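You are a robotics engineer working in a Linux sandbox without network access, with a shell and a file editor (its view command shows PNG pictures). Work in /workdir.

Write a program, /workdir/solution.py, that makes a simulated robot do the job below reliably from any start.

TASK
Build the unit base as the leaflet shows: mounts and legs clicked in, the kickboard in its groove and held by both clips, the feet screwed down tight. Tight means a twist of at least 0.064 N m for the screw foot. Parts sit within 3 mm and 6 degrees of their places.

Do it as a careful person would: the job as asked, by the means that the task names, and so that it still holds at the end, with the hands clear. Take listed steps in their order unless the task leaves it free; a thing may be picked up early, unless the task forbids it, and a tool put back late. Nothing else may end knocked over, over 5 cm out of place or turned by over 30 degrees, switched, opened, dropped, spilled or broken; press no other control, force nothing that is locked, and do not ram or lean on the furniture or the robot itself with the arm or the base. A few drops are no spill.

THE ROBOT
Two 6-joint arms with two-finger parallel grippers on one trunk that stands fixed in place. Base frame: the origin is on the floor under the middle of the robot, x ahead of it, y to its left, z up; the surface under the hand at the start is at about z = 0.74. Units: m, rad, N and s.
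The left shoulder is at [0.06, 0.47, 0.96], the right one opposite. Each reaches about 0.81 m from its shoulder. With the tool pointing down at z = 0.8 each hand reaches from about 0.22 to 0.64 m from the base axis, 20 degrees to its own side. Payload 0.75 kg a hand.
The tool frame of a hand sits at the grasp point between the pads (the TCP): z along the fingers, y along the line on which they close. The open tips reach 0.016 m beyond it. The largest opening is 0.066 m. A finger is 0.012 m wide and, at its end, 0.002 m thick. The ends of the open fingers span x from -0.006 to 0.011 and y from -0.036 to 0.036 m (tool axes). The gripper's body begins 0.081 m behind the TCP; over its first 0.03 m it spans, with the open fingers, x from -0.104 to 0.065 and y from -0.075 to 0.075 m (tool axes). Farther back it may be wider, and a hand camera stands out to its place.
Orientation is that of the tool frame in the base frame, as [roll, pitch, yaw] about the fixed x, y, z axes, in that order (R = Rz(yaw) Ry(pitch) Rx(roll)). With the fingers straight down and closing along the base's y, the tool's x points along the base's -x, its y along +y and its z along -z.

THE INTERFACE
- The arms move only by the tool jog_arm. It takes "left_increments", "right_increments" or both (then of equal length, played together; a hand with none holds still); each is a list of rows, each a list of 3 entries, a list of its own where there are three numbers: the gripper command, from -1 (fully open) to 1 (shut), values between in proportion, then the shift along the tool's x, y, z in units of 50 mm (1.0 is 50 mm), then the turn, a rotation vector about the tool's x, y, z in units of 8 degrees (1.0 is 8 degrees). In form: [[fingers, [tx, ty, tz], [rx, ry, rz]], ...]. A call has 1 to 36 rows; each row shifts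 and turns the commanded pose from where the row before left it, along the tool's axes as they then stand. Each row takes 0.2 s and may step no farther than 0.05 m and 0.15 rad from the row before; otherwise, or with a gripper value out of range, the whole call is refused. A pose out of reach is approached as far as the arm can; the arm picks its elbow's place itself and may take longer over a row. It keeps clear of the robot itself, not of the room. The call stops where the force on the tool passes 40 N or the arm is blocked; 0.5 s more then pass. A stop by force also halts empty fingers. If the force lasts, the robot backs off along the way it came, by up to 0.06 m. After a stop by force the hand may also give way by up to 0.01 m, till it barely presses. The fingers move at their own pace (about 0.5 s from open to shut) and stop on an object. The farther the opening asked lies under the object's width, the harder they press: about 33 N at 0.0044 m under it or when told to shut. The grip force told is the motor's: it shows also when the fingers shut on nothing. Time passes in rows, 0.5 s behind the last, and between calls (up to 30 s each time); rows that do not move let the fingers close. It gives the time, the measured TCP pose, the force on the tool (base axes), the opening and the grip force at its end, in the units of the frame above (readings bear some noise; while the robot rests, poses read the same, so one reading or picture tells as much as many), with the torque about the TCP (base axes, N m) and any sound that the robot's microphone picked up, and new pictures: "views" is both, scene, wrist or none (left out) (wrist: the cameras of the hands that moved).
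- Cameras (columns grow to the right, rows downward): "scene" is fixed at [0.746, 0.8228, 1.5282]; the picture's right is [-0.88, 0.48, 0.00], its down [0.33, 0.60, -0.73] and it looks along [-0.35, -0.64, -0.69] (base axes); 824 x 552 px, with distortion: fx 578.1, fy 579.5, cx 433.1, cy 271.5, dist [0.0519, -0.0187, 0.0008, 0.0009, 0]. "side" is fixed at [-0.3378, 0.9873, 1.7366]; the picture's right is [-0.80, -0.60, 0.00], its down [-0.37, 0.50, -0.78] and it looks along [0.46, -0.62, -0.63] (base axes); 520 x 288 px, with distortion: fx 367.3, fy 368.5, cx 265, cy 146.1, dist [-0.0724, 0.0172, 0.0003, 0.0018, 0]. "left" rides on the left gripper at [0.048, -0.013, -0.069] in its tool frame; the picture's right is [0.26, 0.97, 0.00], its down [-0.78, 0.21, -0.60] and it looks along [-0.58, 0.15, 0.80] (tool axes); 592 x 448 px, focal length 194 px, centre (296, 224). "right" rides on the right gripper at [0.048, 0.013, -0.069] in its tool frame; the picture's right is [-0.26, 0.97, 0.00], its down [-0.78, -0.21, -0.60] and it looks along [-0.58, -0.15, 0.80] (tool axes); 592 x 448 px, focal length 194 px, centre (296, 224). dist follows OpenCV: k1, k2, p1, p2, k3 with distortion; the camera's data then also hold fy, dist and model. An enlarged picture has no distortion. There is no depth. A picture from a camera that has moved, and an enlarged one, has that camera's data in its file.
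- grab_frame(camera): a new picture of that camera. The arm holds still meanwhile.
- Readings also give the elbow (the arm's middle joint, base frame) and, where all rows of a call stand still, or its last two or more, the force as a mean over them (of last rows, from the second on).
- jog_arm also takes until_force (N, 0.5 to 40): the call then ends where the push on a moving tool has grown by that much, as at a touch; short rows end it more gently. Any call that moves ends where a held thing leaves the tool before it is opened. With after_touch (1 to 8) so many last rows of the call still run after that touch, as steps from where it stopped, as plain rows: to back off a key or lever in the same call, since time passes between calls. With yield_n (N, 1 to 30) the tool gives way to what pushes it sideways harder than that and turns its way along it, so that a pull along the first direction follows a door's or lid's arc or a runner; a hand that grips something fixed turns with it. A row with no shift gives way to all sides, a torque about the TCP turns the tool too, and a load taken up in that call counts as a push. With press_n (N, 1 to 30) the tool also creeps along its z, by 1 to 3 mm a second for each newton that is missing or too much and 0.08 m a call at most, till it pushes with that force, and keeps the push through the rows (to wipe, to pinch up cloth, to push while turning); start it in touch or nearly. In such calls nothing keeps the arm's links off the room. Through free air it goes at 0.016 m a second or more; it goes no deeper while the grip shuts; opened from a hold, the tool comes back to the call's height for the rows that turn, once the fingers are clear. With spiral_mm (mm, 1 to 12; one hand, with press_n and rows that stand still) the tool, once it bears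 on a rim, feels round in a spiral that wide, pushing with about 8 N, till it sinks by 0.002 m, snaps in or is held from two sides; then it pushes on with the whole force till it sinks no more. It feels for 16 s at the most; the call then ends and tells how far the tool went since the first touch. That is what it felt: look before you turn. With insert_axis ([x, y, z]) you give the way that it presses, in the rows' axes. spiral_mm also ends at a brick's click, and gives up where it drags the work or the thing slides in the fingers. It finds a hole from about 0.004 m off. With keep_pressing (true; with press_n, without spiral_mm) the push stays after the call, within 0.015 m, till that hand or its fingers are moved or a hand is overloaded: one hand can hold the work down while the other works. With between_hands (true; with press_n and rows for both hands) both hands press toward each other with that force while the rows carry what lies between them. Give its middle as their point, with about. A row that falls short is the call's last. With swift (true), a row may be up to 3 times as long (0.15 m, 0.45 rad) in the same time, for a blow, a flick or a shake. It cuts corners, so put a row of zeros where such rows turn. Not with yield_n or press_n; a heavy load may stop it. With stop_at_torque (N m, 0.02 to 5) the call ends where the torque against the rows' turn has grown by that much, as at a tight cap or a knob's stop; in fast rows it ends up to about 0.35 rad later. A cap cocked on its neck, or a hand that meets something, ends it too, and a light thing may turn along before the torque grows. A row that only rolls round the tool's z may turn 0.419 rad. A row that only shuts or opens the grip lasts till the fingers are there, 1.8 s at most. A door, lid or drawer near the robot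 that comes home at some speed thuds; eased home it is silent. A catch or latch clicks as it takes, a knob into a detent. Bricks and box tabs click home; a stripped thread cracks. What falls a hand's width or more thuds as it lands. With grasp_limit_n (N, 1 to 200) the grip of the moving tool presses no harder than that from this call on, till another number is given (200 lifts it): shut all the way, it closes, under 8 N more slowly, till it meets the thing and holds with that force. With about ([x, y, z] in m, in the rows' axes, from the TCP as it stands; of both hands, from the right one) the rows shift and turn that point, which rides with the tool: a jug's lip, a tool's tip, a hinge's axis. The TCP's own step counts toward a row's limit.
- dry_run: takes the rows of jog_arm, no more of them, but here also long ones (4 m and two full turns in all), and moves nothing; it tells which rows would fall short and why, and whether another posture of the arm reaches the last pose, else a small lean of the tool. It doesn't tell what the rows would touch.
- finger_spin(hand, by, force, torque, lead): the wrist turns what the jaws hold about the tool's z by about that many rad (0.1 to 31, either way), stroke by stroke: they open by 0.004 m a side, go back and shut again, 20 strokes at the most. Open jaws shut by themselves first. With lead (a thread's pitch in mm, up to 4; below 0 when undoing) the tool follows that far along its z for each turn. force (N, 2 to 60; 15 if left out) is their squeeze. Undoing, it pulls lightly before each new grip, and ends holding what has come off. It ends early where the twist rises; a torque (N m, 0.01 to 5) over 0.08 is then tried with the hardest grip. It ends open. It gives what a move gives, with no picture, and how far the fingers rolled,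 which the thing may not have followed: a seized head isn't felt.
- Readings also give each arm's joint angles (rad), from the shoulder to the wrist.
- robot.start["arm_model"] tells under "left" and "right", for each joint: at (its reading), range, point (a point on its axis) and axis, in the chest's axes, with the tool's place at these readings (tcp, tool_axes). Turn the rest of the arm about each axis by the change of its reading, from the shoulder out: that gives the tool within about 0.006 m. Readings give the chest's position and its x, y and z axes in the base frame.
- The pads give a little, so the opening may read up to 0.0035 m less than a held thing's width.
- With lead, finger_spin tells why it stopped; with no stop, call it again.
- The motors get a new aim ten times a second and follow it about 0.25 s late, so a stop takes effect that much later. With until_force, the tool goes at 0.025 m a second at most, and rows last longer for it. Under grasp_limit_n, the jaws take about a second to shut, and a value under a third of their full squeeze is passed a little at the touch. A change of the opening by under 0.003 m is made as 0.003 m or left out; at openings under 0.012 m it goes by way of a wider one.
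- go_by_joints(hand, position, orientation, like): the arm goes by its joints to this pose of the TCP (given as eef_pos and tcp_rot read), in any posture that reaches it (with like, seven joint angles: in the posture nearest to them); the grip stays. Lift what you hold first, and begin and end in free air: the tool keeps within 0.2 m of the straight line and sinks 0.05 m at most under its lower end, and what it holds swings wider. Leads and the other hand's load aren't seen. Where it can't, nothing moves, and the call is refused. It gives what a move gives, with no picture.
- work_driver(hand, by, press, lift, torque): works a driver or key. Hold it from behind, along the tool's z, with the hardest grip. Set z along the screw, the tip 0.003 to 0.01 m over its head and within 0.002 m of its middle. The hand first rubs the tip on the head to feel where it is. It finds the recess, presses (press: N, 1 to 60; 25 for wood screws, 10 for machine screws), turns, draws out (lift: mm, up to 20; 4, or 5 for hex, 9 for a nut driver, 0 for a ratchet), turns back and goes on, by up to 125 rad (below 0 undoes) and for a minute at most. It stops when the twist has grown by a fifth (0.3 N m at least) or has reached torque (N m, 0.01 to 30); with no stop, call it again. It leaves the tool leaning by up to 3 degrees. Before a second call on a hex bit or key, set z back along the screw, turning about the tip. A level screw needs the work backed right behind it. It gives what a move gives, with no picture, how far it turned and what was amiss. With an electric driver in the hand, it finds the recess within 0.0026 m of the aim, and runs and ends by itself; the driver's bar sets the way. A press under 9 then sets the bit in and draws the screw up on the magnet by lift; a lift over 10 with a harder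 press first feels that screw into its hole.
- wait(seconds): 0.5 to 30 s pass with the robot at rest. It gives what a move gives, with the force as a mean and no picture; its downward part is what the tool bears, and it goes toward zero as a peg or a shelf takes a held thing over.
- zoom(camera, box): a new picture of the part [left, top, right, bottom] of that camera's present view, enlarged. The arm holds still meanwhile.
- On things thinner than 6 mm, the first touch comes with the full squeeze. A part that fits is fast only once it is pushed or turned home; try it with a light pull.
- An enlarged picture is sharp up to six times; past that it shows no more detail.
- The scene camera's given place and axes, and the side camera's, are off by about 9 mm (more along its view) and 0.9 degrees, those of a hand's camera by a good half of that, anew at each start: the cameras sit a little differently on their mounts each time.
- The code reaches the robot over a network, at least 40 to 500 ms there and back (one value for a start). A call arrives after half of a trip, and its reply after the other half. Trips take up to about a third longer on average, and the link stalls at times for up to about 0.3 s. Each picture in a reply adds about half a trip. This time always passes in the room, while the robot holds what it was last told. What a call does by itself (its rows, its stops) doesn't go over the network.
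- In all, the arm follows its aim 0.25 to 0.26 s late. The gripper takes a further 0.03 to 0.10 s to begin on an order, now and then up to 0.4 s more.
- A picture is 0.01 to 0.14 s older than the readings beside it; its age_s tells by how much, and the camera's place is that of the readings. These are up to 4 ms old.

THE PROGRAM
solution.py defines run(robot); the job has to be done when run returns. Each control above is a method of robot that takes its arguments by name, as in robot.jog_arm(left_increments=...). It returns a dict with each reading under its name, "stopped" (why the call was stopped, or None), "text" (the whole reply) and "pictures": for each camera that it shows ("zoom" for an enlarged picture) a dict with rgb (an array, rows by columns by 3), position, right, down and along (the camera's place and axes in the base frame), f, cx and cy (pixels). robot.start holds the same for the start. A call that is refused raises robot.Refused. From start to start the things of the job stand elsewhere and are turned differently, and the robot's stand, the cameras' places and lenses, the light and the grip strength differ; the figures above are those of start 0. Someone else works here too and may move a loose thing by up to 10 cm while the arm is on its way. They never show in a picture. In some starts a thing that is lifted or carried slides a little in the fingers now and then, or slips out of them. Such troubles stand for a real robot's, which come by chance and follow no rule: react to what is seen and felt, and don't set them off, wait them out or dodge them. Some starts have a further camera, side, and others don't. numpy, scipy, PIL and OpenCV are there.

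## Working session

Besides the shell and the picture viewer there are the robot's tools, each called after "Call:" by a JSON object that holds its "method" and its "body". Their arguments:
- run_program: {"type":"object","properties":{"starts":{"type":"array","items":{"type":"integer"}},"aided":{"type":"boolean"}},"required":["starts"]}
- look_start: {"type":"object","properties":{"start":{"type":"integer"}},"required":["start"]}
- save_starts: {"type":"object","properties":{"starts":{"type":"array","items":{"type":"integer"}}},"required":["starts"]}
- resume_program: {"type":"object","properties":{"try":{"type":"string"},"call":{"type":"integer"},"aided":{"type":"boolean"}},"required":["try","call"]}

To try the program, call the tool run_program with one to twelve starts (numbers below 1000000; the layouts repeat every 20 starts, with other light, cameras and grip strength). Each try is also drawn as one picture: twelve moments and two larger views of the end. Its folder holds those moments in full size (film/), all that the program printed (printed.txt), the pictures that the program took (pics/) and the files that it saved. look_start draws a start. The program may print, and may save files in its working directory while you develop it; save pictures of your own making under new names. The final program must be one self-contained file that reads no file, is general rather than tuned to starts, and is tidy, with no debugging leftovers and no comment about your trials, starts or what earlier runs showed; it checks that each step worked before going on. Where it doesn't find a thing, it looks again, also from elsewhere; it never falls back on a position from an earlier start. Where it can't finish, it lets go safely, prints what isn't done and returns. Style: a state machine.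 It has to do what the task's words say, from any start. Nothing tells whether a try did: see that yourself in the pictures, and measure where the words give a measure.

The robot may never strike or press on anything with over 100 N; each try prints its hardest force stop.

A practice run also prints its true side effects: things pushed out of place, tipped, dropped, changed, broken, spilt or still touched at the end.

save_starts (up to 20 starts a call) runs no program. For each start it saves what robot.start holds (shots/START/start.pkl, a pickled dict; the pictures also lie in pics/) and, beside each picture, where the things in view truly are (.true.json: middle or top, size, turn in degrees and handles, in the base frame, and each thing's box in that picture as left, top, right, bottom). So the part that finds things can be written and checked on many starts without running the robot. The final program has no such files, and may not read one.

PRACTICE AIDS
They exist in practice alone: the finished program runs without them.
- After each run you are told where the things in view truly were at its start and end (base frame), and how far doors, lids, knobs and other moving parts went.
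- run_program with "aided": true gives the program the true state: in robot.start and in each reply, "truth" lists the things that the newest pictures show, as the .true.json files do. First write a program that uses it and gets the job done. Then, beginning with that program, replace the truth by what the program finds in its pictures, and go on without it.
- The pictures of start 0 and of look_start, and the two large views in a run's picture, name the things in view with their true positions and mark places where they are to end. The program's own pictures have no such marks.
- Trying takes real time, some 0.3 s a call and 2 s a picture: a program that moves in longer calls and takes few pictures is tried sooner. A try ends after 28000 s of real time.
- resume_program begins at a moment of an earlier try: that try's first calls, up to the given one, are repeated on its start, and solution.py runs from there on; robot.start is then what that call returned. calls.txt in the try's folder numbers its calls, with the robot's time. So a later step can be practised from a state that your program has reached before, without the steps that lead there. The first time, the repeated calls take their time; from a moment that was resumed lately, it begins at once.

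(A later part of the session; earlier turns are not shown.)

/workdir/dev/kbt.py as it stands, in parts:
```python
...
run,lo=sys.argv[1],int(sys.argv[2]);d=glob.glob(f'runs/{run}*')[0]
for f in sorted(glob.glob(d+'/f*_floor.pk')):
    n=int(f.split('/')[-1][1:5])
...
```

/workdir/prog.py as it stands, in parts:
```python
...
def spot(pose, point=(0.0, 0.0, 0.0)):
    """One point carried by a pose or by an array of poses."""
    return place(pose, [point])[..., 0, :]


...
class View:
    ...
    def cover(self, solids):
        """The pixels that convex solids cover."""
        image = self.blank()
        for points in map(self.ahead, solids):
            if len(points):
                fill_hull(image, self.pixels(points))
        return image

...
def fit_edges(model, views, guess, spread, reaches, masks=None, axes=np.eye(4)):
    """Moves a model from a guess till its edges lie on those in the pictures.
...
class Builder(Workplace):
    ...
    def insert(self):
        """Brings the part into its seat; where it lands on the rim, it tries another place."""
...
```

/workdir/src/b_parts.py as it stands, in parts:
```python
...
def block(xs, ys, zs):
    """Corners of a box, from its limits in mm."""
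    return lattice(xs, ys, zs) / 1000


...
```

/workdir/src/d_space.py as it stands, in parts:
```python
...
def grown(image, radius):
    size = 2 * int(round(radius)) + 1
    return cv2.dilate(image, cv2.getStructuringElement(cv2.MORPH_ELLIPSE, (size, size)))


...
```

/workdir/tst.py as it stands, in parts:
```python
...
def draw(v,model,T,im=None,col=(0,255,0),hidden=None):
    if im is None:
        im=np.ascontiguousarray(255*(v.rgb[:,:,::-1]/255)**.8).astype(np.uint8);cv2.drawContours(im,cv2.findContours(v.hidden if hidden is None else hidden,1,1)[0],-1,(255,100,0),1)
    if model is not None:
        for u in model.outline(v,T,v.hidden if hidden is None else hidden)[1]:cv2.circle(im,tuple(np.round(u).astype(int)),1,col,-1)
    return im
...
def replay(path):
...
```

```bash
cd /workdir && sed -n 1,300p src/k_builder.py
```

```text
# ------------------------------------------------------------------------- the state machine

MOST_TROUBLES = 30
SEEN_BEFORE = (0.008, 0.008, 0.005, 0.15, 0.15, 0.3)
SEEN_CLOSELY = (0.003, 0.003, 0.001, 0.01, 0.01, 0.03)
IN_THE_JAWS = (0.003, 0.0008, 0.003, 0.015, 0.08, 0.02)
BETWEEN_FLAT_PADS = (0.0005, 0.0004, 0.005, 0.003, 0.08, 0.008)
IN_ITS_SEAT = (0.003, 0.003, 0.005, 0.03, 0.03, 0.1)
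ON_ITS_LEG = (0.002, 0.002, 0.003, 0.01, 0.01, 0.01)
SLIPS = [(0, 0), (0.007, 0), (0.014, 0), *lattice([0], (0.2, -0.2, 0.45, -0.45, 0.7, -0.7, 0.9, -0.9))]
TAB_TRIALS = [at(y=y) @ rz(turn) for y in (-0.0015, 0.0005) for turn in (0.0, 0.04, -0.04)]


def floor_is_sure(fit, matched=200):
    return fit.matched >= matched and fit.share >= (0.75 if fit.matched > 130 else 0.9)


def bears_twist(twists):
    """Whether the last twists have risen well over the earlier ones, which were friction alone."""
    friction = np.median(twists[:-5] or twists[:1])
    return twists[-1] > friction + 0.22 or np.mean(twists[-5:]) > friction + 0.125


class Builder(Workplace):
    """Each state is a method that does one step, checks it, and returns the next state."""

    def __init__(self, robot):
        super().__init__(robot)
        self.first_views = []
        self.move = None   # the pick and put that is under way
        self.pending = []  # the filled seats that are being worked on or have to be looked at
        self.doubt = None  # the place around which parts may have moved
        self.drag = None   # the hold and the shift with which the floor board is to be dragged
        self.hindered = False  # whether things were moved to get at the next part
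        self.troubles = 0

    def step(self, state):
        try:
            return state()
        except Exception as trouble:  # whatever it was, the hand must be made safe
            print(f'{state.__name__}: {trouble}')
            self.troubles += 1
            return (self.recover if self.troubles < MOST_TROUBLES
                    else None if state == self.finish else self.finish)

    # Getting to know the place

    def make_ready(self):
        """Parks both arms and gets to know their joints."""
        for arm in self.arms:
            self.park(arm)
            arm.measure_play()
        return self.find_floor

    def find_floor(self):
        """Looks for the floor board, first in the middle of the table and then all over it."""
        for reach in (0.2, 0.35, 0.8):
            targets = TABLE_POINTS[norm(TABLE_POINTS[:, :2] - (0.43, 0), axis=1) < reach]
            for arm in (arm for arm in self.arms if not arm.load):
                for view in self.views(arm, targets, 3):
                    if self.spot_floor(view):
                        return self.choose if self.first_views else self.calibrate
        raise Trouble('the floor board is not to be seen')

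    def spot_floor(self, view):
        """Whether a view shows the floor board, where it was or anywhere else."""
        before = self.floor
        for anywhere in ([True] if before is None else [False, True]):
            if anywhere:
                self.floor = find_floor(view, before).pose
            fit = self.fit_floor([view], (12, 7, 4, 3), FREE)
            if floor_is_sure(fit, 90 if self.first_views else 200):
                self.floor = levelled(fit.pose)
                return True
        self.floor = before
        return False

    def calibrate(self):
        """Views the floor board from many postures to learn where hands and cameras truly are."""
        sightings = []
        for arm in self.arms:
            first = len(sightings)
            for view in self.views(arm, place(self.floor, FLOOR_EDGES.points), 13, least=0.6):
                fit = fit_floor_widely(view, [self.floor])
                if not floor_is_sure(fit):
                    fit = find_floor(view, self.floor)
                if floor_is_sure(fit):
                    sightings.append((view, view.to_camera @ fit.pose, fit.doubt))
                    self.floor, misses = calibrate(self.arms, sightings, self.floor)
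            if len(sightings) - first < 8:
                raise Trouble('too few clear views of the floor board')
        if np.percentile(misses, 85) > 2.5:
            raise Trouble('the views of the floor board disagree')
        self.first_views = [view for view, *_ in sightings]
        for view in self.first_views:
            view.update()
        for arm in self.arms:
            learn_colours(arm, [view for view in self.first_views if view.arm is arm], self.floor)
        return self.survey

    def survey(self):
        """Looks anew at the parts around a place in doubt, or else all over for missing ones."""
        centre, radius = (spot(self.floor), 2.0) if self.doubt is None else (self.doubt, 0.17)

        def near(points):
            return norm(points[..., :2] - centre[:2], axis=-1) < radius

        targets, views, self.doubt = TABLE_POINTS[near(TABLE_POINTS)], [], None
        for arm in self.arms[::-1]:
            own = targets[targets[:, 1] * arm.sign > -0.1]
            if len(own) > 0.4 * len(targets):
                views += self.views(arm, own, 10 if radius > 1 else 5)
        filled = carve(views, self.floor)
        if self.table is None:
            self.table = find_table(filled)
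            self.ground = Space(np.maximum(bare_ground(), find_leaflet(filled, self.table)),
                                find_holders(self.first_views + views, self.table)).heights
        if radius < 1:
            self.parts = [part for part in self.parts if not near(spot(part.pose))]
        found = find_parts(views, filled, self.table & near(GRID) & (self.ground < 0.8),
                           self.space(parts=False).heights, self.things(), self.missing())
        self.parts += found
        self.ground = Space(self.ground, [
            place(part.pose, KICKBOARD_STAND) for part in found
            if part.kind is KICKBOARD and tilt_of(part.pose) < 0.2]).heights
        if self.missing() and (found or radius < 1):
            return self.survey
        if self.missing():
            raise Trouble(f'a {self.missing()[0].name} is not to be seen')
        return self.choose

    def missing(self):
        """The kinds of the parts that are neither seated nor known to lie somewhere."""
        kinds = [seat.kind for seat in self.seats if not seat.filled]
        for part in self.parts:
            kinds.remove(part.kind)
        return kinds

    # Deciding

    def choose(self):
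        """Decides what to do next."""
        seats = self.open_seats()
        if self.move:
            kind = self.move.part.kind
            plan_put(self, self.move, self.empty_seats(kind) if self.move.failures < 2 else [])
            return self.carry
        if self.pending:
            return self.check
        if self.doubt is not None or self.table is None:
            return self.survey
        if not seats:
            return self.finish
        kind = seats[0].kind
        for seat in seats:
            if seat.filled and (kind is not FOOT or plan_screwing(self, seat)):
                self.pending = [seat]
                return self.tighten if kind is FOOT else self.regrip
        staged = [part for part in self.parts if self.is_on_floor(part.pose)]
        self.drag = not staged and not self.hindered and plan_drag(self, plan_shift(self))
        if self.drag:
            return self.drag_floor
        if not self.empty_seats(kind):
            raise Trouble('a foot is out of reach')
        for parts in (staged, self.parts):
            parts = [part for part in parts if part.kind is kind]
            self.move = parts and plan_move(self, parts, self.empty_seats(kind))
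            if self.move:
                return self.examine
        return self.make_room if parts else self.survey

    def make_room(self):
        """Finds out what keeps the hands from the next part: the floor board or a loose part."""
        self.hindered, kind = True, self.open_seats()[0].kind
        parts = [part for part in self.parts if part.kind is kind]
        for shift, other in clearances(self, parts)[:12]:
            self.drag, self.move = plan_drag(self, shift), other and plan_aside(self, other)
            if self.drag or self.move:
                return self.drag_floor if self.drag else self.examine
        self.nipping = not self.nipping
        if not self.nipping:
            self.doubt = spot(parts[0].pose)
            raise Trouble(f'there is no way to take a {kind.name} to its seat')
        return self.choose

    # Picking and putting

    def examine(self):
        """Looks closely at the chosen part, and plans again from what is seen."""
        part = self.move.part
        kind, self.doubt = part.kind, spot(part.pose)
        views = self.close_views(self.move.arm, kind, part.pose, part)
        fit = self.fit_loose(part, views)
        if fit.share < 0.65:
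            raise Trouble(f'the {kind.name} is not where it was')
        part.pose, self.doubt, seats = fit.pose, None, self.empty_seats(kind)
        self.move = plan_move(self, [part], seats) if seats else plan_aside(self, part)
        if not self.move:
            raise Trouble(f'the {kind.name} is out of reach')
        return self.pick

    def fit_loose(self, part, views):
        """Fits a loose part where it was, either end first, or else rolled a little way."""
        kind, best = part.kind, Fit(part.pose)
        others, support = self.things(without=[part]), self.space(parts=False).heights
        for roll in (0, 0.009, -0.009):
            pose = at(*roll * unit(np.cross(Z, part.pose[:3, 2]))) @ part.pose
            fits = [fit_resting(kind, guess, views, others, support, SEEN_BEFORE)
                    for guess in [pose] + [pose @ kind.flip] * (kind in (LEG, FOOT))]
            best = max(best, *fits, key=lambda fit: fit.matched * fit.share)
            if best.share > 0.8:
                break
        return best

    def approach(self, move):
        """Brings the open jaws over a part, and finds the part once more from there."""
        arm, part = move.arm, move.part
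        self.travel(arm, arm.joints_for(drawn_back(part.pose @ inv(move.held), 0.045)))
        arm.set_jaws(move.opening)
        view = self.close_up(arm, place(part.pose, part.kind.corners))
        fit = fit_part(part.kind, part.pose, [view], self.things(without=[part, move.seat]),
                       SEEN_CLOSELY, max(part.pose[2, 3], TABLE) if tilt_of(part.pose) < 0.3 else 0)
        if fit.expected > 20 and fit.share < 0.5:
            raise Trouble(f'the {part.kind.name} is not under the hand')
        if part.kind is KICKBOARD:  # its ends are out of sight from here
            fit.pose = fit.pose @ at(x=-spot(inv(part.pose) @ fit.pose)[0])
        part.pose = fit.pose

    def grasp(self, move):
        """Comes down around a part and shuts the jaws on it."""
        arm, tool = move.arm, move.part.pose @ inv(move.held)
        arm.settle(drawn_back(tool, 0.032), PAD, 0.07 * (move.opening - move.width))
        arm.slide(tool)
        if norm(arm.miss(tool)) > 0.005:
            raise Trouble(f'the fingers do not get around the {move.part.kind.name}')
        move.held = at(*(tool[:3, :3].T @ arm.miss(tool)) * [1, 0, 1]) @ move.held
        arm.set_jaws(0)
        if not arm.holds(move.width):
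            raise Trouble(f'the {move.part.kind.name} is not between the jaws')
        arm.load, arm.sounds = solids_of(move.part.kind, move.held), []

    def pick(self):
        """Takes the part and lifts it."""
        move = self.move
        self.doubt = spot(move.part.pose)
        self.approach(move)
        self.grasp(move)
        self.parts.remove(move.part)
        self.doubt, move.origin = None, move.arm.tool()
        move.arm.slide(at(z=0.03) @ move.origin)
        return self.carry

    def tool_for(self, offset):
        """The tool pose that puts the held part at its goal, displaced in the goal's own axes."""
        return self.floor @ self.move.goal @ offset @ inv(self.move.held)

    def height(self):
        """How far the held part is above its goal."""
        move = self.move
        return (spot(move.arm.tool() @ move.held) - spot(self.floor @ move.goal))[2]

    def see_held(self):
        """Finds how the part lies in the jaws; tells by how much it has turned there."""
        move, kind = self.move, self.move.part.kind
        if not move.arm.holds(move.width):
            raise Trouble(f'the {kind.name} has left the jaws')
        view = self.close_up(move.arm, place(move.arm.tool() @ move.held, kind.corners))
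        tool, best = move.arm.tool(), Fit(move.held)
        others = [thing for thing in self.things() if thing[0].colour == kind.colour]
        for drop, turn in SLIPS:
            guess = at(z=-drop) @ tool @ at(*PAD) @ ry(turn) @ at(*-PAD) @ move.held
            spread, axes = (BETWEEN_FLAT_PADS, guess) if kind is KICKBOARD else (IN_THE_JAWS, tool)
            fit = fit_part(kind, guess, [view], others, spread, axes=axes)
            best = max(best, fit, key=lambda fit: fit.share)
            if best.share > 0.8:
                break
        if best.share < 0.6:
            raise Trouble(f'the {kind.name} is not seen in the jaws')
        turned = norm(step_of(inv(tool @ move.held) @ best.pose)[3:5])
        move.held = inv(tool) @ best.pose
        move.arm.load = solids_of(kind, move.held)
        return turned

    def carry(self):
        """Brings the part high over its goal, and looks at it and at what is to take it."""
        arm, seat, kind = self.move.arm, self.move.seat, self.move.part.kind
        tool = at(z=0.03 + (kind.entry if seat else 0.015)) @ self.tool_for(np.eye(4))
        if seat and kind is not KICKBOARD:
            tool = self.beside(arm, tool, spot(self.seat_pose(seat), kind.entry * Z))
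        self.travel(arm, arm.joints_for(tool))
        arm.rest()
        if self.see_held() > 0.15:
            return self.choose
        seen = self.track_floor([self.view(arm)])
        if not seat:
            return self.set_down
        if self.below(seat):
            seen = self.track_post(arm, self.below(seat), (kind, arm.tool() @ self.move.held))
```

```bash
cd /workdir && sed -n 301,600p src/k_builder.py
```

```text
        if not seen:
            raise Trouble(f'the seat of the {kind.name} is not where it was')
        return self.slot_in if kind is KICKBOARD else self.insert

    def set_down(self):
        """Stands or lays the part at a free place."""
        move = self.move
        tool, middle = self.tool_for(np.eye(4)), spot(move.held, move.part.kind.middle)
        move.arm.settle(at(z=0.006) @ tool, middle, 0.001)
        move.arm.slide(at(z=-0.0007) @ tool, 0.003)
        move.part.pose = at(z=-self.height()) @ move.arm.tool() @ move.held
        self.parts.append(move.part)
        return self.release

    def lower(self, goal, heights):
        """Lowers the part from one height over a goal to the next, till something holds it up."""
        for height in heights:
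            tool = at(z=height) @ goal @ inv(self.move.held)
            self.move.arm.slide(tool, 0.003)
            if self.move.arm.miss(tool, spot(self.move.held))[2] < -0.003:
                break

    def sink(self, goal):
        """Lowers the part to its goal, with a light push where it catches; True if it gets in."""
        move, kind = self.move, self.move.part.kind
        self.lower(goal, [*np.arange(kind.entry - 0.005, kind.halt + 0.002, -0.007), kind.halt])
        before = kind.entry + 0.001
        while kind.caught < self.height() < before - 0.0015:
            before = self.height()
            move.arm.push(-9 * Z)
        move.arm.force = np.zeros(3)
        return self.height() < kind.caught

    def insert(self):
        """Brings the part into its seat; where it lands on the rim, it tries another place."""
        move, kind = self.move, self.move.part.kind
        for _ in range(4 if kind is MOUNT else 1):
            aim = likeliest_mouth(kind.play, move.landings) - move.drift
            goal = self.floor @ at(*aim) @ move.goal
            hover = at(z=kind.entry + 0.005) @ goal @ inv(move.held)
            move.arm.settle(hover, spot(move.held), 0.0003 + 0.4 * kind.play)
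            if self.sink(goal):
                return self.hook_in if kind is CLIP else self.press
            landing = spot(inv(self.floor) @ move.arm.tool() @ move.held) - spot(move.goal)
            move.landings.append(landing)
            move.drift = 0.6 * move.drift + 0.4 * np.clip(landing - aim, -0.002, 0.002) * [1, 1, 0]
            move.arm.slide(at(z=0.008) @ hover)
        if len(move.landings) > (15 if kind is MOUNT else 7):
            raise Trouble(f'the {kind.name} does not go in')
        return self.carry

    def hook_in(self):
        """Guides the tab of a clip that is on its leg along the kickboard and into the rail.

        A clip that is held up is let go where it is: pulled back, it would wedge on the leg.
        """
        move, seat = self.move, self.move.seat
        goal = self.floor @ move.goal @ TAB_TRIALS[seat.tries % len(TAB_TRIALS)]
        self.lower(goal, [height for height in (0.0225, 0.0165) if height < self.height() + 0.004])
        if self.height() < 0.0185:
            self.lower(self.floor @ move.goal, (0.01, 0.004, -0.001))
        seat.filled, self.pending = True, [seat]
        return self.release

    def slot_in(self):
        """Sets the leaning kickboard on the groove's edge, slides it in and rights it."""
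        move, arm = self.move, self.move.arm
        for _ in range(3):
            arm.settle(self.tool_for(at(z=0.014) @ KICKBOARD_LEAN), spot(move.held), 0.001)
            self.lower(self.floor @ move.goal @ KICKBOARD_LEAN, np.arange(0.006, -0.008, -0.002))
            move.held = inv(arm.tool()) @ at(z=0.0043 - self.height()) @ arm.tool() @ move.held
            for offset in (at(z=0.001) @ KICKBOARD_LEAN, at(y=-0.007, z=-0.002) @ KICKBOARD_LEAN,
                           at(y=-0.002, z=-0.002), at(z=-0.003)):
                arm.slide(self.tool_for(offset), 0.0015)
            if self.height() < KICKBOARD.caught:
                return self.true_up
            arm.slide(self.tool_for(at(z=0.025)))
            self.see_held()
        raise Trouble('the kickboard does not go into the groove')

    def true_up(self):
        """Shifts the kickboard along the groove, till its rails are in line with the legs."""
        move, lead = self.move, 0.0
        for _ in range(7):
            move.arm.slide(self.tool_for(at(x=lead, z=-0.0025)))
            off = spot(inv(self.floor @ move.goal) @ move.arm.tool() @ move.held)[0]
            if abs(off) < 0.0005:
                break
            lead = np.clip(lead - 0.8 * off, -0.012, 0.012)
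        move.seat.filled, self.pending = True, [move.seat]
        return self.release

    def press(self):
        """Presses the part home, harder and harder where it has to snap in."""
        move, seat = self.move, self.move.seat
        try:
            for force in (12, 17, 22, 26, 30, 34) if seat.kind.snaps else (8, 10):
                if not move.arm.has_heard('snap'):
                    move.arm.push(-force * Z)
        except Trouble as stop:
            print(f'press: {stop}')
        seat.snapped = seat.snapped or move.arm.has_heard('snap')
        seat.filled, self.pending = True, [seat]
        return self.release

    def release(self):
        """Unloads the arm, opens the jaws and lifts them clear."""
        arm, self.move = self.move.arm, None
        arm.load = []
        arm.let_go()
        arm.slide(drawn_back(arm.tool_at(arm.goal), 0.032))
        return self.choose

    # Finishing a filled seat

    def check(self):
        """Looks at how the part sits in its seat."""
        seat = self.pending[0]
        kind, pose = seat.kind, self.seat_pose(seat)
        arm = self.active or min(self.arms, key=lambda arm: norm(arm.shoulder - spot(pose)))
        views = self.close_views(arm, kind, pose, seat, 2 if kind is KICKBOARD else 1)
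        self.track_floor(views if kind is KICKBOARD else [self.view(arm)])
        fit = self.fit_seated(seat, views)
        seat.seen, self.pending = inv(self.floor) @ fit.pose, self.pending[1:]
        off = abs(step_of(inv(seat.local) @ seat.seen))
        seat.filled = (fit.share > (0.8 if kind is KICKBOARD else 0.55)
                       and norm(off[:2]) < 0.012 and norm(off[3:5]) < 0.15)
        if not seat.filled:
            seat.done = seat.snapped = False
            if fit.share > 0.85:
                self.parts.append(Part(kind, fit.pose))
            elif self.doubt is None:
                self.doubt = spot(fit.pose)
            raise Trouble(f'the {kind.name} is not in its seat')
        self.hindered = self.nipping = False
        sits = off[2] < 0.0022 and (kind.round or off[5] < 0.09)
        if kind is KICKBOARD:
            sits = sits and off[0] < min(0.0012 + 0.0003 * seat.tries, 0.002) and off[3] < 0.04
            aim_clips(self.seats, seat.seen)
        if kind is CLIP and not sits:
            self.pending += self.filled_seats(KICKBOARD)
        fast = seat.snapped or not kind.snaps or seat.tries > 1
        seat.done = sits and fast and kind is not FOOT
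        seat.tries = 0 if seat.done or kind is FOOT else seat.tries + 1
        if seat.tries > 6:
            raise Trouble(f'the {kind.name} does not go home')
        return self.choose

    def fit_seated(self, seat, views):
        """Fits a part in its seat, or else above it, leaning or upside down."""
        pose, others = self.seat_pose(seat), self.things(without=[seat])
        above = max(pose[2, 3] + seat.kind.entry * (seat.kind is not CLIP), FLOOR_TOP)
        offsets = list(at(z=np.arange(0, seat.kind.entry, 0.007)))
        offsets += {KICKBOARD: [rx(-0.12), at(y=-0.004, z=0.003) @ rx(-0.25), rx(0.12)],
                    LEG: [LEG.flip]}.get(seat.kind, [])
        best = Fit(pose)
        for offset in offsets:
            fit = fit_part(seat.kind, pose @ offset, views, others, IN_ITS_SEAT, above)
            best = max(best, fit, key=lambda fit: fit.share)
            if best.share > 0.88:
                break
        return best

    def regrip(self):
        """Takes hold of a part that is not quite home, and moves it there."""
        seat = self.pending[0]
        self.move = move = plan_hold(self, [seat])
        if not move:
            raise Trouble(f'there is no way to take hold of the {seat.kind.name}')
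        self.approach(move)
        self.grasp(move)
        return {KICKBOARD: self.true_up, CLIP: self.hook_in}.get(seat.kind, self.press)

    def tighten(self):
        """Screws a foot down, stroke by stroke, till it bears the twist that makes it tight."""
        seat, twists = self.pending[0], []
        arm = plan_screwing(self, seat)
        self.travel(arm, screwing_posture(arm, at(z=0.03) @ self.floor @ seat.seen))
        arm.set_jaws(FULL_OPENING)
        self.track_floor([self.view(arm)])
        for _ in range(8):
            left = self.see_foot(arm, seat)
            self.wind_back(arm, self.floor @ seat.seen)
            twists.append(arm.twist())
            if self.stroke(arm, left, twists):
                if self.see_foot(arm, seat) > 0.002:
                    raise Trouble('the foot jams before it is down')
                seat.done = True
                self.pending = [] if self.open_seats() else self.filled_seats(KICKBOARD)
                arm.slide(at(z=0.025) @ arm.tool_at(arm.goal))
                return self.choose
        raise Trouble('the foot does not come tight')

    def see_foot(self, arm, seat):
        """Finds the foot between the open jaws; tells how far it has yet to go down."""
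        pose = self.floor @ seat.local @ at(z=seat.seen[2, 3] - seat.local[2, 3] - 0.001)
        view = self.close_up(arm, place(pose, FOOT.corners))
        fit = fit_part(FOOT, pose, [view], [], ON_ITS_LEG, FLOOR_TOP + FOOT_TIGHT + 0.02)
        if fit.share < 0.6:
            raise Trouble('the foot is not seen on its leg')
        shift = spot(fit.pose, 0.028 * Z) - spot(pose, 0.028 * Z)
        self.floor = at(*shift[:2]) @ self.floor
        seat.seen = inv(self.floor) @ at(*shift) @ pose
        return seat.seen[2, 3] - FOOT_TIGHT

    @staticmethod
    def wind_back(arm, foot):
        """Turns the open jaws back, centres them on the foot, and starts them forward."""
        start = arm.tool_at(screwing_posture(arm, foot))
        arm.roll(STROKE[0])
        if norm(arm.miss(start, np.zeros(3)) * [1, 1, 0.5]) > 0.0013:
            arm.slide(at(z=0.02) @ arm.tool_at(arm.goal))
            arm.settle(at(z=0.02) @ start, np.zeros(3), 0.0007)
            arm.slide(start)
        arm.roll(STROKE[1])

    @staticmethod
    def stroke(arm, left, twists):
        """Turns the foot, by small steps where it may come down; True once it bears a twist."""
        arm.set_jaws(0, limit=12)
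        if not arm.holds(FOOT.holds[0][1]):
            raise Trouble('the foot is not between the jaws')
        sunk = FOOT_PITCH * (STROKE[2:] - STROKE[1]) / 2 / np.pi
        path = arm.joints_for(at(z=-np.minimum(sunk, left + 0.001)) @ arm.tool_at(arm.goal))
        path[:, 5] = STROKE[2:]
        for piece in np.split(path, np.flatnonzero(sunk[1:] > left - 0.0007) + 1):
            arm.follow(piece)
            twists.append(arm.twist())
            if bears_twist(twists):
                break
        arm.set_jaws(FULL_OPENING)
        return bears_twist(twists)

    def drag_floor(self):
        """Drags the floor board by a seated part, to bring the open seats within reach."""
        (move, shift), self.pending = self.drag, self.filled_seats(KICKBOARD)
        arm = move.arm
        self.approach(move)
        self.grasp(move)
        arm.load, start = [], arm.tool()
        arm.force = 10 * unit(shift)
        for tool in straight(start, at(*shift) @ start, 0.015):
            arm.reach(tool, 0.004, 2)
        self.floor = at(*(spot(arm.tool(), PAD) - spot(start, PAD)) * [1, 1, 0]) @ self.floor
        arm.trim = np.zeros(6)
        arm.let_go()
        arm.slide(at(z=0.032) @ arm.tool_at(arm.goal))
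        return self.find_floor

    # Trouble and the end

    def recover(self):
        """Gets the hand clear after trouble, and notes what has to be looked at again."""
        arm, move = self.active, self.move
        if move:
            move.failures += 1
            move.part.failures += 1
            if move.arm.load and not move.arm.holds(move.width):
                self.doubt, move.arm.load = spot(move.arm.tool()), []
                if move.seat and norm((self.doubt - spot(self.seat_pose(move.seat)))[:2]) < 0.03:
                    self.pending = [move.seat]
            if not move.arm.load or self.pending:
                self.move, move.arm.load = None, []
        if arm and arm.load:
            arm.push(np.zeros(3))
        elif arm:
            arm.let_go()
        if arm:
            self.park(arm)
        return self.find_floor

    def finish(self):
        """Sets down what is still held, parks the arms and tells what is left to do."""
        if self.move and self.move.arm.load:
            plan_put(self, self.move, [])
            for state in (self.carry, self.set_down, self.release):
                state()
        if self.active:
            self.active.let_go()
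            self.park(self.active)
        return None


def run(robot):
    builder = Builder(robot)
    state = builder.make_ready
    while state:
        state = builder.step(state)
    left = [seat.kind.name for seat in builder.seats if not seat.done]
    print('Not done: ' + ', '.join(left) if left else 'The unit base is built.')
```

View /workdir/v/a.png

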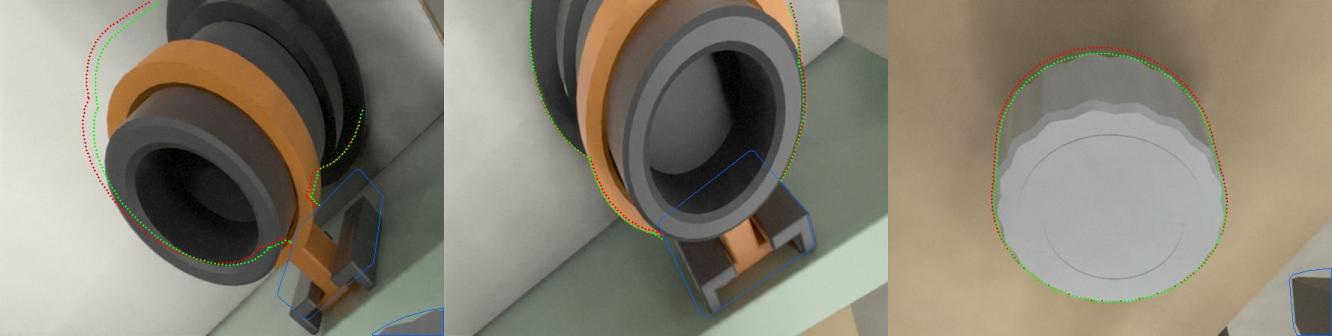

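```bash
cd /workdir && ls runs | tail -20 && cat dev/sum.sh dev/lg.sh dev/pic.py dev/ed.py dev/st.py tst.py dev/shares.py && for s in 130 132 133 134 138 139; do echo == $s; bash dev/sum.sh 035_start$s; done
```

```text
031_start117
032_start11
033_start123
033_start124
033_start125
033_start128
033_start136
033_start137
034_start121
034_start122
034_start126
034_start129
034_start131
034_start157
035_start130
035_start132
035_start133
035_start134
035_start138
035_start139
#!/bin/bash
# summary of a batch: troubles, landings per run
for d in /workdir/runs/$1*; do echo "== $(basename $d) $(tail -1 $d/log.txt | cut -c1-90)"; awk '/^\[/{n=substr($1,2)+0} /^!!|Traceback|Error|REFUSED|missing \[./{print "  ",n,$0}' $d/log.txt | sed 's/  */ /g' | cut -c1-140; done
#!/bin/bash
# compact log: lg.sh RUN [from-call] [to-call]
f=$(ls -d /workdir/runs/$1*|head -1)/log.txt
awk -v a=${2:-0} -v b=${3:-99999} '/^\[/{n=substr($1,2)+0} n>=a&&n<=b' $f | grep -v "^   part\|set_jaws\|\] choose\|push \[0. 0. 0.\]" | sed 's/trim \[.*\] calls/calls/; s/  */ /g; s/\[ /[/g' | cut -c1-150
import sys,glob,cv2,numpy as np
d=glob.glob(f'/workdir/runs/{sys.argv[1]}*')[0]
a=[]
for n in sys.argv[2:]:
    im=cv2.imread(sorted(glob.glob(f'{d}/f{n}*.jpg'))[0])
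    a+=[cv2.resize(im[:,k:k+592],(444,336),interpolation=cv2.INTER_AREA) for k in range(0,im.shape[1],592)]
c=min(len(a),3) if len(a)!=4 else 2
a+=[a[0]*0]*(-len(a)%c)
cv2.imwrite('/workdir/v/a.png',np.vstack([np.hstack(a[k:k+c]) for k in range(0,len(a),c)]))
def sub(f,a,b,n=1):
    f=F.get(f,f);s=open(f).read();assert s.count(a)>=1,(f,a);open(f,'w').write(s.replace(a,b) if n==0 else s.replace(a,b,n))
def between(f,a,b,new):
    f=F.get(f,f);s=open(f).read();i=s.index(a);j=s.index(b,i) if b else len(s);open(f,'w').write(s[:i]+new+s[j:])
import glob
F={p.split('/')[-1][0]:p for p in glob.glob('/workdir/src/*.py')};F['w']='/workdir/dev/wrap.py'
import sys; sys.path.insert(0,'/workdir')
from tst import *
import dev.wrap as W,glob
def state(run,n):
    d=glob.glob(f'/workdir/runs/{run}*')[0]
    return W.load(f'{d}/st_{n:04d}.pz',None)[0]
from prog import *
import pickle,time,lay
np.set_printoptions(precision=2,suppress=True,linewidth=170)
class R:pass
def start(s):
    r=R();r.start=pickle.load(open(f'/workdir/shots/{s}/start.pkl','rb'));return r
def draw(v,model,T,im=None,col=(0,255,0),hidden=None):
    if im is None:
        im=np.ascontiguousarray(255*(v.rgb[:,:,::-1]/255)**.8).astype(np.uint8);cv2.drawContours(im,cv2.findContours(v.hidden if hidden is None else hidden,1,1)[0],-1,(255,100,0),1)
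    if model is not None:
        for u in model.outline(v,T,v.hidden if hidden is None else hidden)[1]:cv2.circle(im,tuple(np.round(u).astype(int)),1,col,-1)
    return im
def survey(n):
    import glob
    p=sorted(glob.glob(f'/workdir/runs/*_start{n}/survey.pkl'))[-1][:-11];s=int(p.split('start')[-1]);d=pickle.load(open(p+'/survey.pkl','rb'))
    b=Builder(start(s%20));b.floor=d['floor'];arms={a.side:a for a in b.arms}
    for n,a in arms.items():a.__dict__.update(d['arms'][n])
    vs=[]
    for e in d['views']:
        v=View.__new__(View);v.__dict__.update(e);v.rgb=e['rgb'].astype(np.uint8);v.arm=arms[e['side']];v.size=np.array(v.rgb.shape[1::-1]);v.update();vs.append(v)
    return b,vs,s
KN={'leg mount':MOUNT,'unit leg':LEG,'kickboard':KICKBOARD,'kickboard clip':CLIP,'screw foot':FOOT}
ALL=[0,101,102,106,109,110,111,112,113,114,118,119]
def true_parts(s,floor=None):
    T=lay.truth(s%20);f=[t for t in T if t['name']=='unit floor'][0];out=[]
    F=at(*f['centre'][:2],FLOOR_TOP)@rz(np.radians(f['yaw']));C=np.eye(4) if floor is None else floor@inv(F)
    for t in T:
        k=KN.get(t['name'])
        if k is None: continue
        P=at(*t['centre'])@rz(np.radians(t['yaw']))
        if k is LEG and t['tilt']>45:P=P@ry(-np.pi/2)
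        if k is CLIP:P=P@at(y=0.0073)
        if k is KICKBOARD:P=P@at(y=-0.004)
        out.append((k,C@P@at(*-k.middle),t['tilt']))
    return out
def replay(path):
    n,vs,guess,spread,reaches,masks,axes,above=pickle.load(open(path,'rb'));views=[]
    for e in vs:
        a=Arm.__new__(Arm);a.__dict__.update(e['arm']);v=View.__new__(View);v.__dict__.update(e);v.arm=a;v.rgb=cv2.imdecode(e['rgb'],1);v.update();views.append(v)
    masks=masks and [np.unpackbits(m)[:v.size.prod()].reshape(v.size[::-1]) for m,v in zip(masks,views)]
    above,pieces=above if isinstance(above,tuple) else (above,None)
    k=n!='floor' and [k for k in KINDS if k.name==n][0]
    model=FLOOR_EDGES if n=='floor' else PartEdges(replace(k,pieces=pieces) if pieces and k is not KICKBOARD else k,above)
    return model,views,guess,spread,reaches,masks,axes
import sys,glob,re,collections,numpy as np
D=collections.defaultdict(dict)
for f in sum([glob.glob(f'/workdir/runs/{r}*/log.txt') for r in sys.argv[1:]],[]):
    for l in open(f):
        m=re.match(r'\s+fit f(\d+)_\d+_(\w+)_(\w+) (\d+) ([\d.]+)',l)
        if m:
            k=(f[14:26],m[1]);d=D[m[2],m[3]];d[k]=max(d.get(k,(0,0)),(float(m[5]),int(m[4])))
for key in sorted(D):
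    if key[1]=='floor': continue
    v=sorted((s,n,k[0][-3:]+':'+k[1]) for k,(s,n) in D[key].items())
    print(*key,len(v),'median %.2f'%v[len(v)//2][0],'min n',min(x[1] for x in v),' '.join('%.2f/%d@%s'%x for x in v[:3]))
== 130
== 035_start130 done 15/15 troubles 2 calls 1610 t 2702 real 2318 cpu 124
 101 missing []
 350 !! examine: the mount is not where it was
 368 missing []
 392 !! pick: the fingers do not get around the mount
 409 missing []
== 132
== 035_start132 done 15/15 troubles 2 calls 1827 t 3130 real 2628 cpu 151
 103 missing []
 611 !! carry: left arm: stopped in row 18 (left hand): the held thing left the tool; the commanded pose is now the measured one
 621 missing ['leg']
 637 missing []
 1165 !! examine: the foot is not where it was
 1183 missing []
== 133
== 035_start133 done 15/15 troubles 3 calls 1622 t 3078 real 2611 cpu 120
 98 missing []
 613 !! examine: the leg is not where it was
 631 missing []
 1281 !! carry: the seat of the foot is not where it was
 1426 !! pick: the fingers do not get around the foot
 1446 missing []
== 134
== 035_start134 done 15/15 troubles 1 calls 1682 t 2848 real 2485 cpu 133
 98 missing []
 503 !! examine: the leg is not where it was
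 521 missing []
== 138
== 035_start138 done 15/15 troubles 2 calls 1688 t 2884 real 2535 cpu 126
 98 missing []
 379 !! pick: the fingers do not get around the mount
 397 missing []
 1345 !! examine: the foot is not where it was
 1363 missing []
== 139
== 035_start139 done 15/15 troubles 0 calls 1602 t 2648 real 2333 cpu 112
 98 missing []
```

```bash
cd /workdir && export OMP_NUM_THREADS=1 && cat > dev/stand.py <<'EOF'
import sys,glob; sys.path.insert(0,'/workdir')
from tst import *
STAND=block((-300,175),(-900,900),(740,835))
bad=[]
for d in sorted(glob.glob('/workdir/runs/035*')):
    for p in sorted(glob.glob(d+'/f*_floor.pk')):
        model,views,guess,spread,reaches,masks,axes=replay(p)
        if reaches[0]!=5: continue
        m2=[m|grown(v.cover([STAND]),5) for m,v in zip(masks,views)]
        a=fit_edges(model,views,guess,spread,reaches,masks);b=fit_edges(model,views,guess,spread,reaches,m2)
        if a.share<0.85 or b.share<0.85 or 'kick' in p or len(views)>1:
            sd=lambda f: np.sqrt(np.diag(f.doubt))[[0,1,5]]*1e3 if f.doubt is not None else None
            print(p[19:-3],len(views),'%d %.2f -> %d %.2f'%(a.matched,a.share,b.matched,b.share),(spot(b.pose)-spot(a.pose))*1e3,sd(b))
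EOF
python3 dev/stand.py
```

```text
tart130/f0855_95_carry_floor 1 0 0.00 -> 0 0.00 [0. 0. 0.] None
tart130/f0880_96_check_floor 2 67 0.52 -> 63 0.50 [0.01 0.   0.  ] [0.58 0.59 0.83]
tart130/f1144_32_carry_floor 1 18 0.78 -> 18 0.78 [0. 0. 0.] [0.37 0.61 3.42]
tart130/f1161_35_check_floor 1 0 0.00 -> 0 0.00 [0. 0. 0.] None
tart130/f1343_58_tighten_floor 1 83 0.78 -> 36 0.72 [ 0.12 -0.26  0.16] [0.42 0.24 1.46]
tart130/f1605_85_check_floor 2 80 0.65 -> 104 0.93 [ 0.02  0.   -0.06] [0.59 0.59 0.91]
tart132/f0410_33_carry_floor 1 0 0.00 -> 0 0.00 [0. 0. 0.] None
tart132/f0465_40_check_floor 1 24 0.12 -> 24 0.12 [0. 0. 0.] [0.5  0.26 4.21]
tart132/f0494_47_carry_floor 1 0 0.00 -> 0 0.00 [0. 0. 0.] None
tart132/f0979_08_carry_floor 1 0 0.00 -> 0 0.00 [0. 0. 0.] None
tart132/f1037_11_check_floor 2 91 0.55 -> 43 1.00 [-1.41  0.08 -0.03] [0.59 1.   1.61]
tart132/f1066_15_check_floor 2 244 0.86 -> 232 0.95 [-0. -0. -0.] [0.46 0.49 0.75]
tart132/f1798_00_check_floor 2 241 0.77 -> 235 0.95 [ 0.01 -0.    0.  ] [0.47 0.47 0.77]
tart132/f1823_04_check_floor 2 196 0.79 -> 195 0.96 [-0.01 -0.   -0.  ] [0.59 0.47 1.16]
tart133/f0845_93_carry_floor 1 0 0.00 -> 0 0.00 [0. 0. 0.] None
tart133/f0872_94_check_floor 2 200 0.98 -> 200 0.98 [0. 0. 0.] [0.57 0.49 1.04]
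tart133/f1012_20_check_floor 1 112 0.79 -> 89 0.99 [-1.25  0.18  0.33] [0.46 0.17 0.83]
tart133/f1286_49_carry_floor 1 0 0.00 -> 0 0.00 [0. 0. 0.] None
tart133/f1618_87_check_floor 2 262 1.00 -> 240 1.00 [-0.1   0.07  0.08] [0.5  0.51 0.98]
tart134/f0584_56_carry_floor 1 0 0.00 -> 0 0.00 [0. 0. 0.] None
tart134/f1001_14_check_floor 2 265 0.89 -> 168 0.99 [0.03 0.05 0.11] [0.58 0.58 0.72]
tart134/f1123_32_check_floor 2 329 0.97 -> 327 0.97 [-0.    0.    0.01] [0.45 0.46 0.77]
tart134/f1678_00_check_floor 2 197 0.66 -> 158 0.99 [-0.12 -0.05 -0.01] [0.47 0.52 1.23]
tart138/f0935_96_check_floor 2 272 0.97 -> 199 1.00 [0.07 0.04 0.04] [0.46 0.53 0.79]
tart138/f1683_83_check_floor 2 297 0.85 -> 276 0.90 [0.01 0.   0.  ] [0.45 0.5  0.93]
tart139/f0850_89_check_floor 2 212 0.93 -> 207 0.99 [-0.    0.01 -0.01] [0.47 0.47 0.73]
tart139/f1542_67_check_floor 2 153 0.60 -> 124 1.00 [-0.03  0.02 -0.11] [0.47 0.55 1.73]
tart139/f1568_71_check_floor 2 83 0.51 -> 82 0.99 [-0.01  0.   -0.01] [0.5  0.85 1.47]
tart139/f1598_78_check_floor 2 38 0.15 -> 38 0.15 [0. 0. 0.] [0.47 0.84 1.51]
```

```bash
cd /workdir && export OMP_NUM_THREADS=1 && cat > dev/stand2.py <<'EOF'
import sys,glob; sys.path.insert(0,'/workdir')
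from tst import *
STAND=block((-300,175),(-900,900),(740,835))
ims=[]
for n in sys.argv[1:]:
    r,f=n.split(':')
    p=sorted(glob.glob(f'/workdir/runs/035_start{r}/f{f}*_floor.pk'))[0]
    model,views,guess,spread,reaches,masks,axes=replay(p)
    m2=[m|grown(v.cover([STAND]),5) for m,v in zip(masks,views)]
    b=fit_edges(model,views,guess,spread,reaches,m2)
    c=fit_edges(model,views,guess,np.multiply(spread,[10,10,1,1,1,10]),(20,12,7,4,2),m2)
    print(n,b.matched,b.share,c.matched,c.share,(spot(c.pose)-spot(guess))*1e3)
    for v,m in zip(views,m2):
        im=draw(v,model,guess,None,(0,0,255),m);im=draw(v,model,c.pose,im,(0,255,0),m);ims.append(cv2.resize(im,(592,448)))
ims+=[ims[0]*0]*(-len(ims)%3)
cv2.imwrite('/workdir/v/a.png',np.vstack([np.hstack(ims[k:k+3]) for k in range(0,len(ims),3)]))
EOF
python3 dev/stand2.py 130:0880 132:0465 139:1598 130:1343
```

```text
130:0880 63 0.5 61 0.48412698412698413 [ 0.31 -0.23  0.1 ]
132:0465 24 0.12371134020618557 183 0.9786096256684492 [ -9.38 -11.29  -0.91]
139:1598 38 0.15079365079365079 337 0.9853801169590644 [-14.22  -0.5   -0.26]
130:1343 36 0.72 33 0.673469387755102 [-0.57 -0.32 -0.  ]
```

View /workdir/v/a.png

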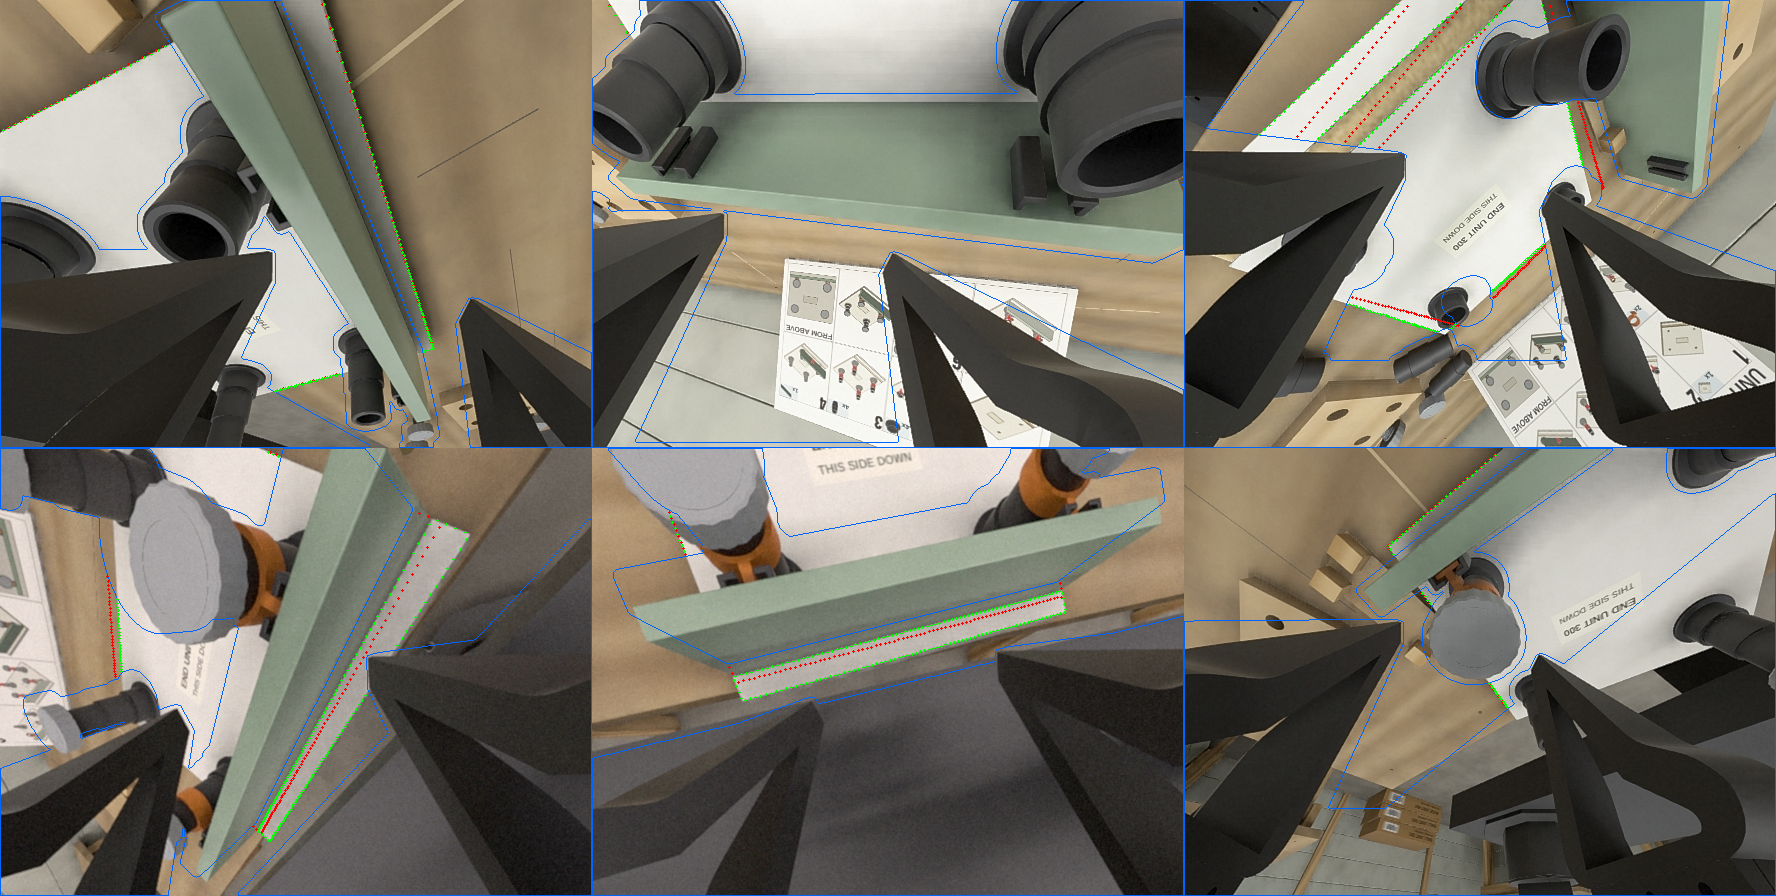

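```bash
cd /workdir && bash dev/lg.sh 035_start139 1530 1602; echo; bash dev/lg.sh 035_start132 436 468
```

```text
[1534 t2545 r2230 c110] check 
 fit f1542_67_check_floor 153 0.60 d [0.8 0.7 0.1] [-0. -0.1 0.4]
 fit f1542_68_check_floor 132 0.52 d [1.3 6.3 0.4] [-0.1 -0. -1.8]
 fit f1542_69_check_kickboard 229 1.00 d [2.1 1.2 -0.6] [0.1 -0. 0.5]
[1542 t2557 r2239 c110] regrip 
 fit f1547_70_regrip_kickboard 88 0.97 d [0.1 -0.1 0. ] [0. -0. -0.1]
 settle [-0.7 0.07 2.06] calls 2
[1552 t2572 r2251 c111] true_up 
[1556 t2575 r2259 c111] release 
[1560 t2580 r2265 c111] check 
 fit f1568_71_check_floor 83 0.51 d [0.7 0.2 0.1] [0. -0. 0.5]
 fit f1568_72_check_floor 97 0.90 d [0.9 16.4 -0. ] [-0. -0. 0.5]
 fit f1568_73_check_kickboard 154 0.65 d [0.2 0.2 -0.9] [1.3 -0.2 0. ]
 fit f1568_74_check_kickboard 112 0.49 d [2.3 -3.1 0.8] [-2.6 -0.3 0.1]
 fit f1568_75_check_kickboard 171 0.50 d [2. -1.8 1.3] [0.9 -0.3 -0.2]
 fit f1568_76_check_kickboard 209 0.84 d [-1.8 -6.2 0.8] [-3.1 -0. -0. ]
[1568 t2590 r2273 c112] regrip 
 fit f1573_77_regrip_kickboard 99 0.89 d [0.6 -0.3 0.2] [-0.3 0.2 0.1]
 settle [-0.24 0.56 0.18] calls 3
[1579 t2614 r2294 c112] true_up 
[1585 t2620 r2310 c112] release 
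[1589 t2625 r2317 c112] check 
 fit f1598_78_check_floor 38 0.15 d [-0.2 -3.4 -1.8] [-0.5 -0.1 0. ]
 fit f1598_79_check_floor 337 0.99 d [-0.3 -14.2 -0.3] [-0. 0. 0.]
 fit f1598_80_check_kickboard 256 0.98 d [-0.3 0.4 -0.4] [0.1 -0.1 -0. ]
[1598 t2637 r2326 c112] finish 
done 15/15 troubles 0 calls 1602 t 2648 real 2333 cpu 112

[439 t801 r718 c74] carry left leg at [400. 226. 758.] tilt 0 lean 0/0 w 0.032 -> seat[-100. -68. 4.]
 fit f0444_37_carry_leg 129 1.00 d [-0.7 -0.4 0.8] [0.6 0.2 0.1]
 fit f0445_38_carry_floor 203 1.00 d [0.1 0.1 -0.7] [0.1 0. 0. ]
 fit f0446_39_carry_mount 180 0.99 d [-0. 0.1 0.1] [-0. 0. -0.]
[446 t806 r725 c75] insert 
 settle [0.09 0.11 0.03] calls 2
 height 1.2 xy [0.3 -0.3] F [0.9 0.3 4.8]
[451 t815 r734 c75] press 
 push [-0. -0. -12.] p [323.31 237.76 831. ] F [0.2 -1. 12.9] calls 1
 push [-0. -0. -17.] p [323.28 238.01 830.92] F [-0.8 0.1 16.8] calls 1
 push [-0. -0. -22.] p [323.52 238.01 830.64] F [-0.2 -0.3 20. ] calls 1
 * 455 ['heard: snap'] None
 push [-0. -0. -26.] p [323.74 238.38 829.66] F [0.6 1. 20. ] calls 1
[455 t820 r740 c75] release 
[459 t825 r745 c75] check 
 fit f0465_40_check_floor 24 0.12 d [6.3 -4.4 0.4] [-0.6 -0.4 -0.2]
 fit f0465_41_check_floor 183 0.98 d [11.7 -8.9 -0.9] [0.1 0. -4.7]
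 fit f0465_42_check_leg 172 0.99 d [0.2 -0.1 0.3] [0. 0.2 0.4]
[465 t831 r751 c76] examine right leg at [374. -129. 758.] tilt 89 lean 39/50 w 0.036 -> station tilt 0[90. 10. 0.]
 fit f0475_43_examine_leg 374 0.83 d [0.3 -0.3 -0.3] [0. 0.1 -9.8]
 fit f0475_44_examine_leg 301 0.66 d [0.1 0.1 0.1] [0.1 -0. -0.6]
```

```bash
cd /workdir && ls runs/035_start132 | grep -v "^f[0-9]\|^st_" ; sed -n 450,468p runs/035_start132/calls.txt | cut -c1-220; cat runs/035_start132/printed.txt | head; ls runs/035_start132/film; ls runs/035_start132/st_04*; cat dev/route.py; grep -h "floor.* d \[" runs/03[345]*/log.txt | grep -v find_floor | awk '{gsub(/[\[\]]/," ");if ($4>0.85 && ($6*$6+$7*$7>16)) print}' | cut -c1-120
```

```text
calls.txt
film
film.png
log.txt
pics
printed.txt
solution.py
450 813.4 s jog_arm
451 814.6 s jog_arm
452 815.8 s jog_arm
453 817.2 s jog_arm
454 818.3 s jog_arm
455 819.5 s jog_arm
456 820.7 s jog_arm
457 821.7 s jog_arm
458 822.5 s jog_arm
459 824.7 s jog_arm
460 826.1 s jog_arm
461 828.3 s jog_arm
462 829.7 s jog_arm
463 830.7 s jog_arm
464 830.8 s zoom
465 830.9 s grab_frame
466 837.4 s jog_arm
467 842.6 s jog_arm
468 844.0 s jog_arm
done 15/15 troubles 2 calls 1827 t 3130 real 2628 cpu 151
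00_0s.png
01_58s.png
02_152s.png
03_255s.png
04_431s.png
05_820s.png
06_1013s.png
07_1389s.png
08_1713s.png
09_2111s.png
10_2884s.png
11_3130s.png
runs/035_start132/st_0404.pz
runs/035_start132/st_0417.pz
runs/035_start132/st_0427.pz
runs/035_start132/st_0439.pz
runs/035_start132/st_0446.pz
runs/035_start132/st_0459.pz
runs/035_start132/st_0465.pz
runs/035_start132/st_0475.pz
runs/035_start132/st_0488.pz
import sys; sys.path.insert(0,'/workdir')
from dev.st import *
b=state(sys.argv[1],int(sys.argv[2]));m=b.move;arm=m.arm;kind=m.part.kind
tool=at(z=0.045)@b.tool_for(np.eye(4))
S=b.space();up,ac,dn=S.route(arm,arm.joints_for(tool));print(len(up),len(ac),len(dn))
for name,p in (('up',up[::3]),('across',ac[::6]),('down',dn[::3])):
    for q in p:
        T=arm.tool_at(q);P=T@m.held
        print(name,(spot(P)*1e3).round(0),'gap',round(1e3*S.gap(place(T,np.concatenate(arm.load)),7),1),q.round(2))
   fit f0415_29_carry_floor 51 0.98 d   2.3 -5.4  0.4    0.   0.  -1.5 
   fit f0465_41_check_floor 183 0.98 d  11.7 -8.9 -0.9    0.1  0.  -4.7 
   fit f1233_35_carry_floor 58 0.98 d   3.   2.9 -1.     0.  -0.1 -1.6 
   fit f1568_72_check_floor 97 0.90 d   0.9 16.4 -0.    -0.  -0.   0.5 
   fit f1598_79_check_floor 337 0.99 d   -0.3 -14.2  -0.3   -0.  0.  0. 
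```

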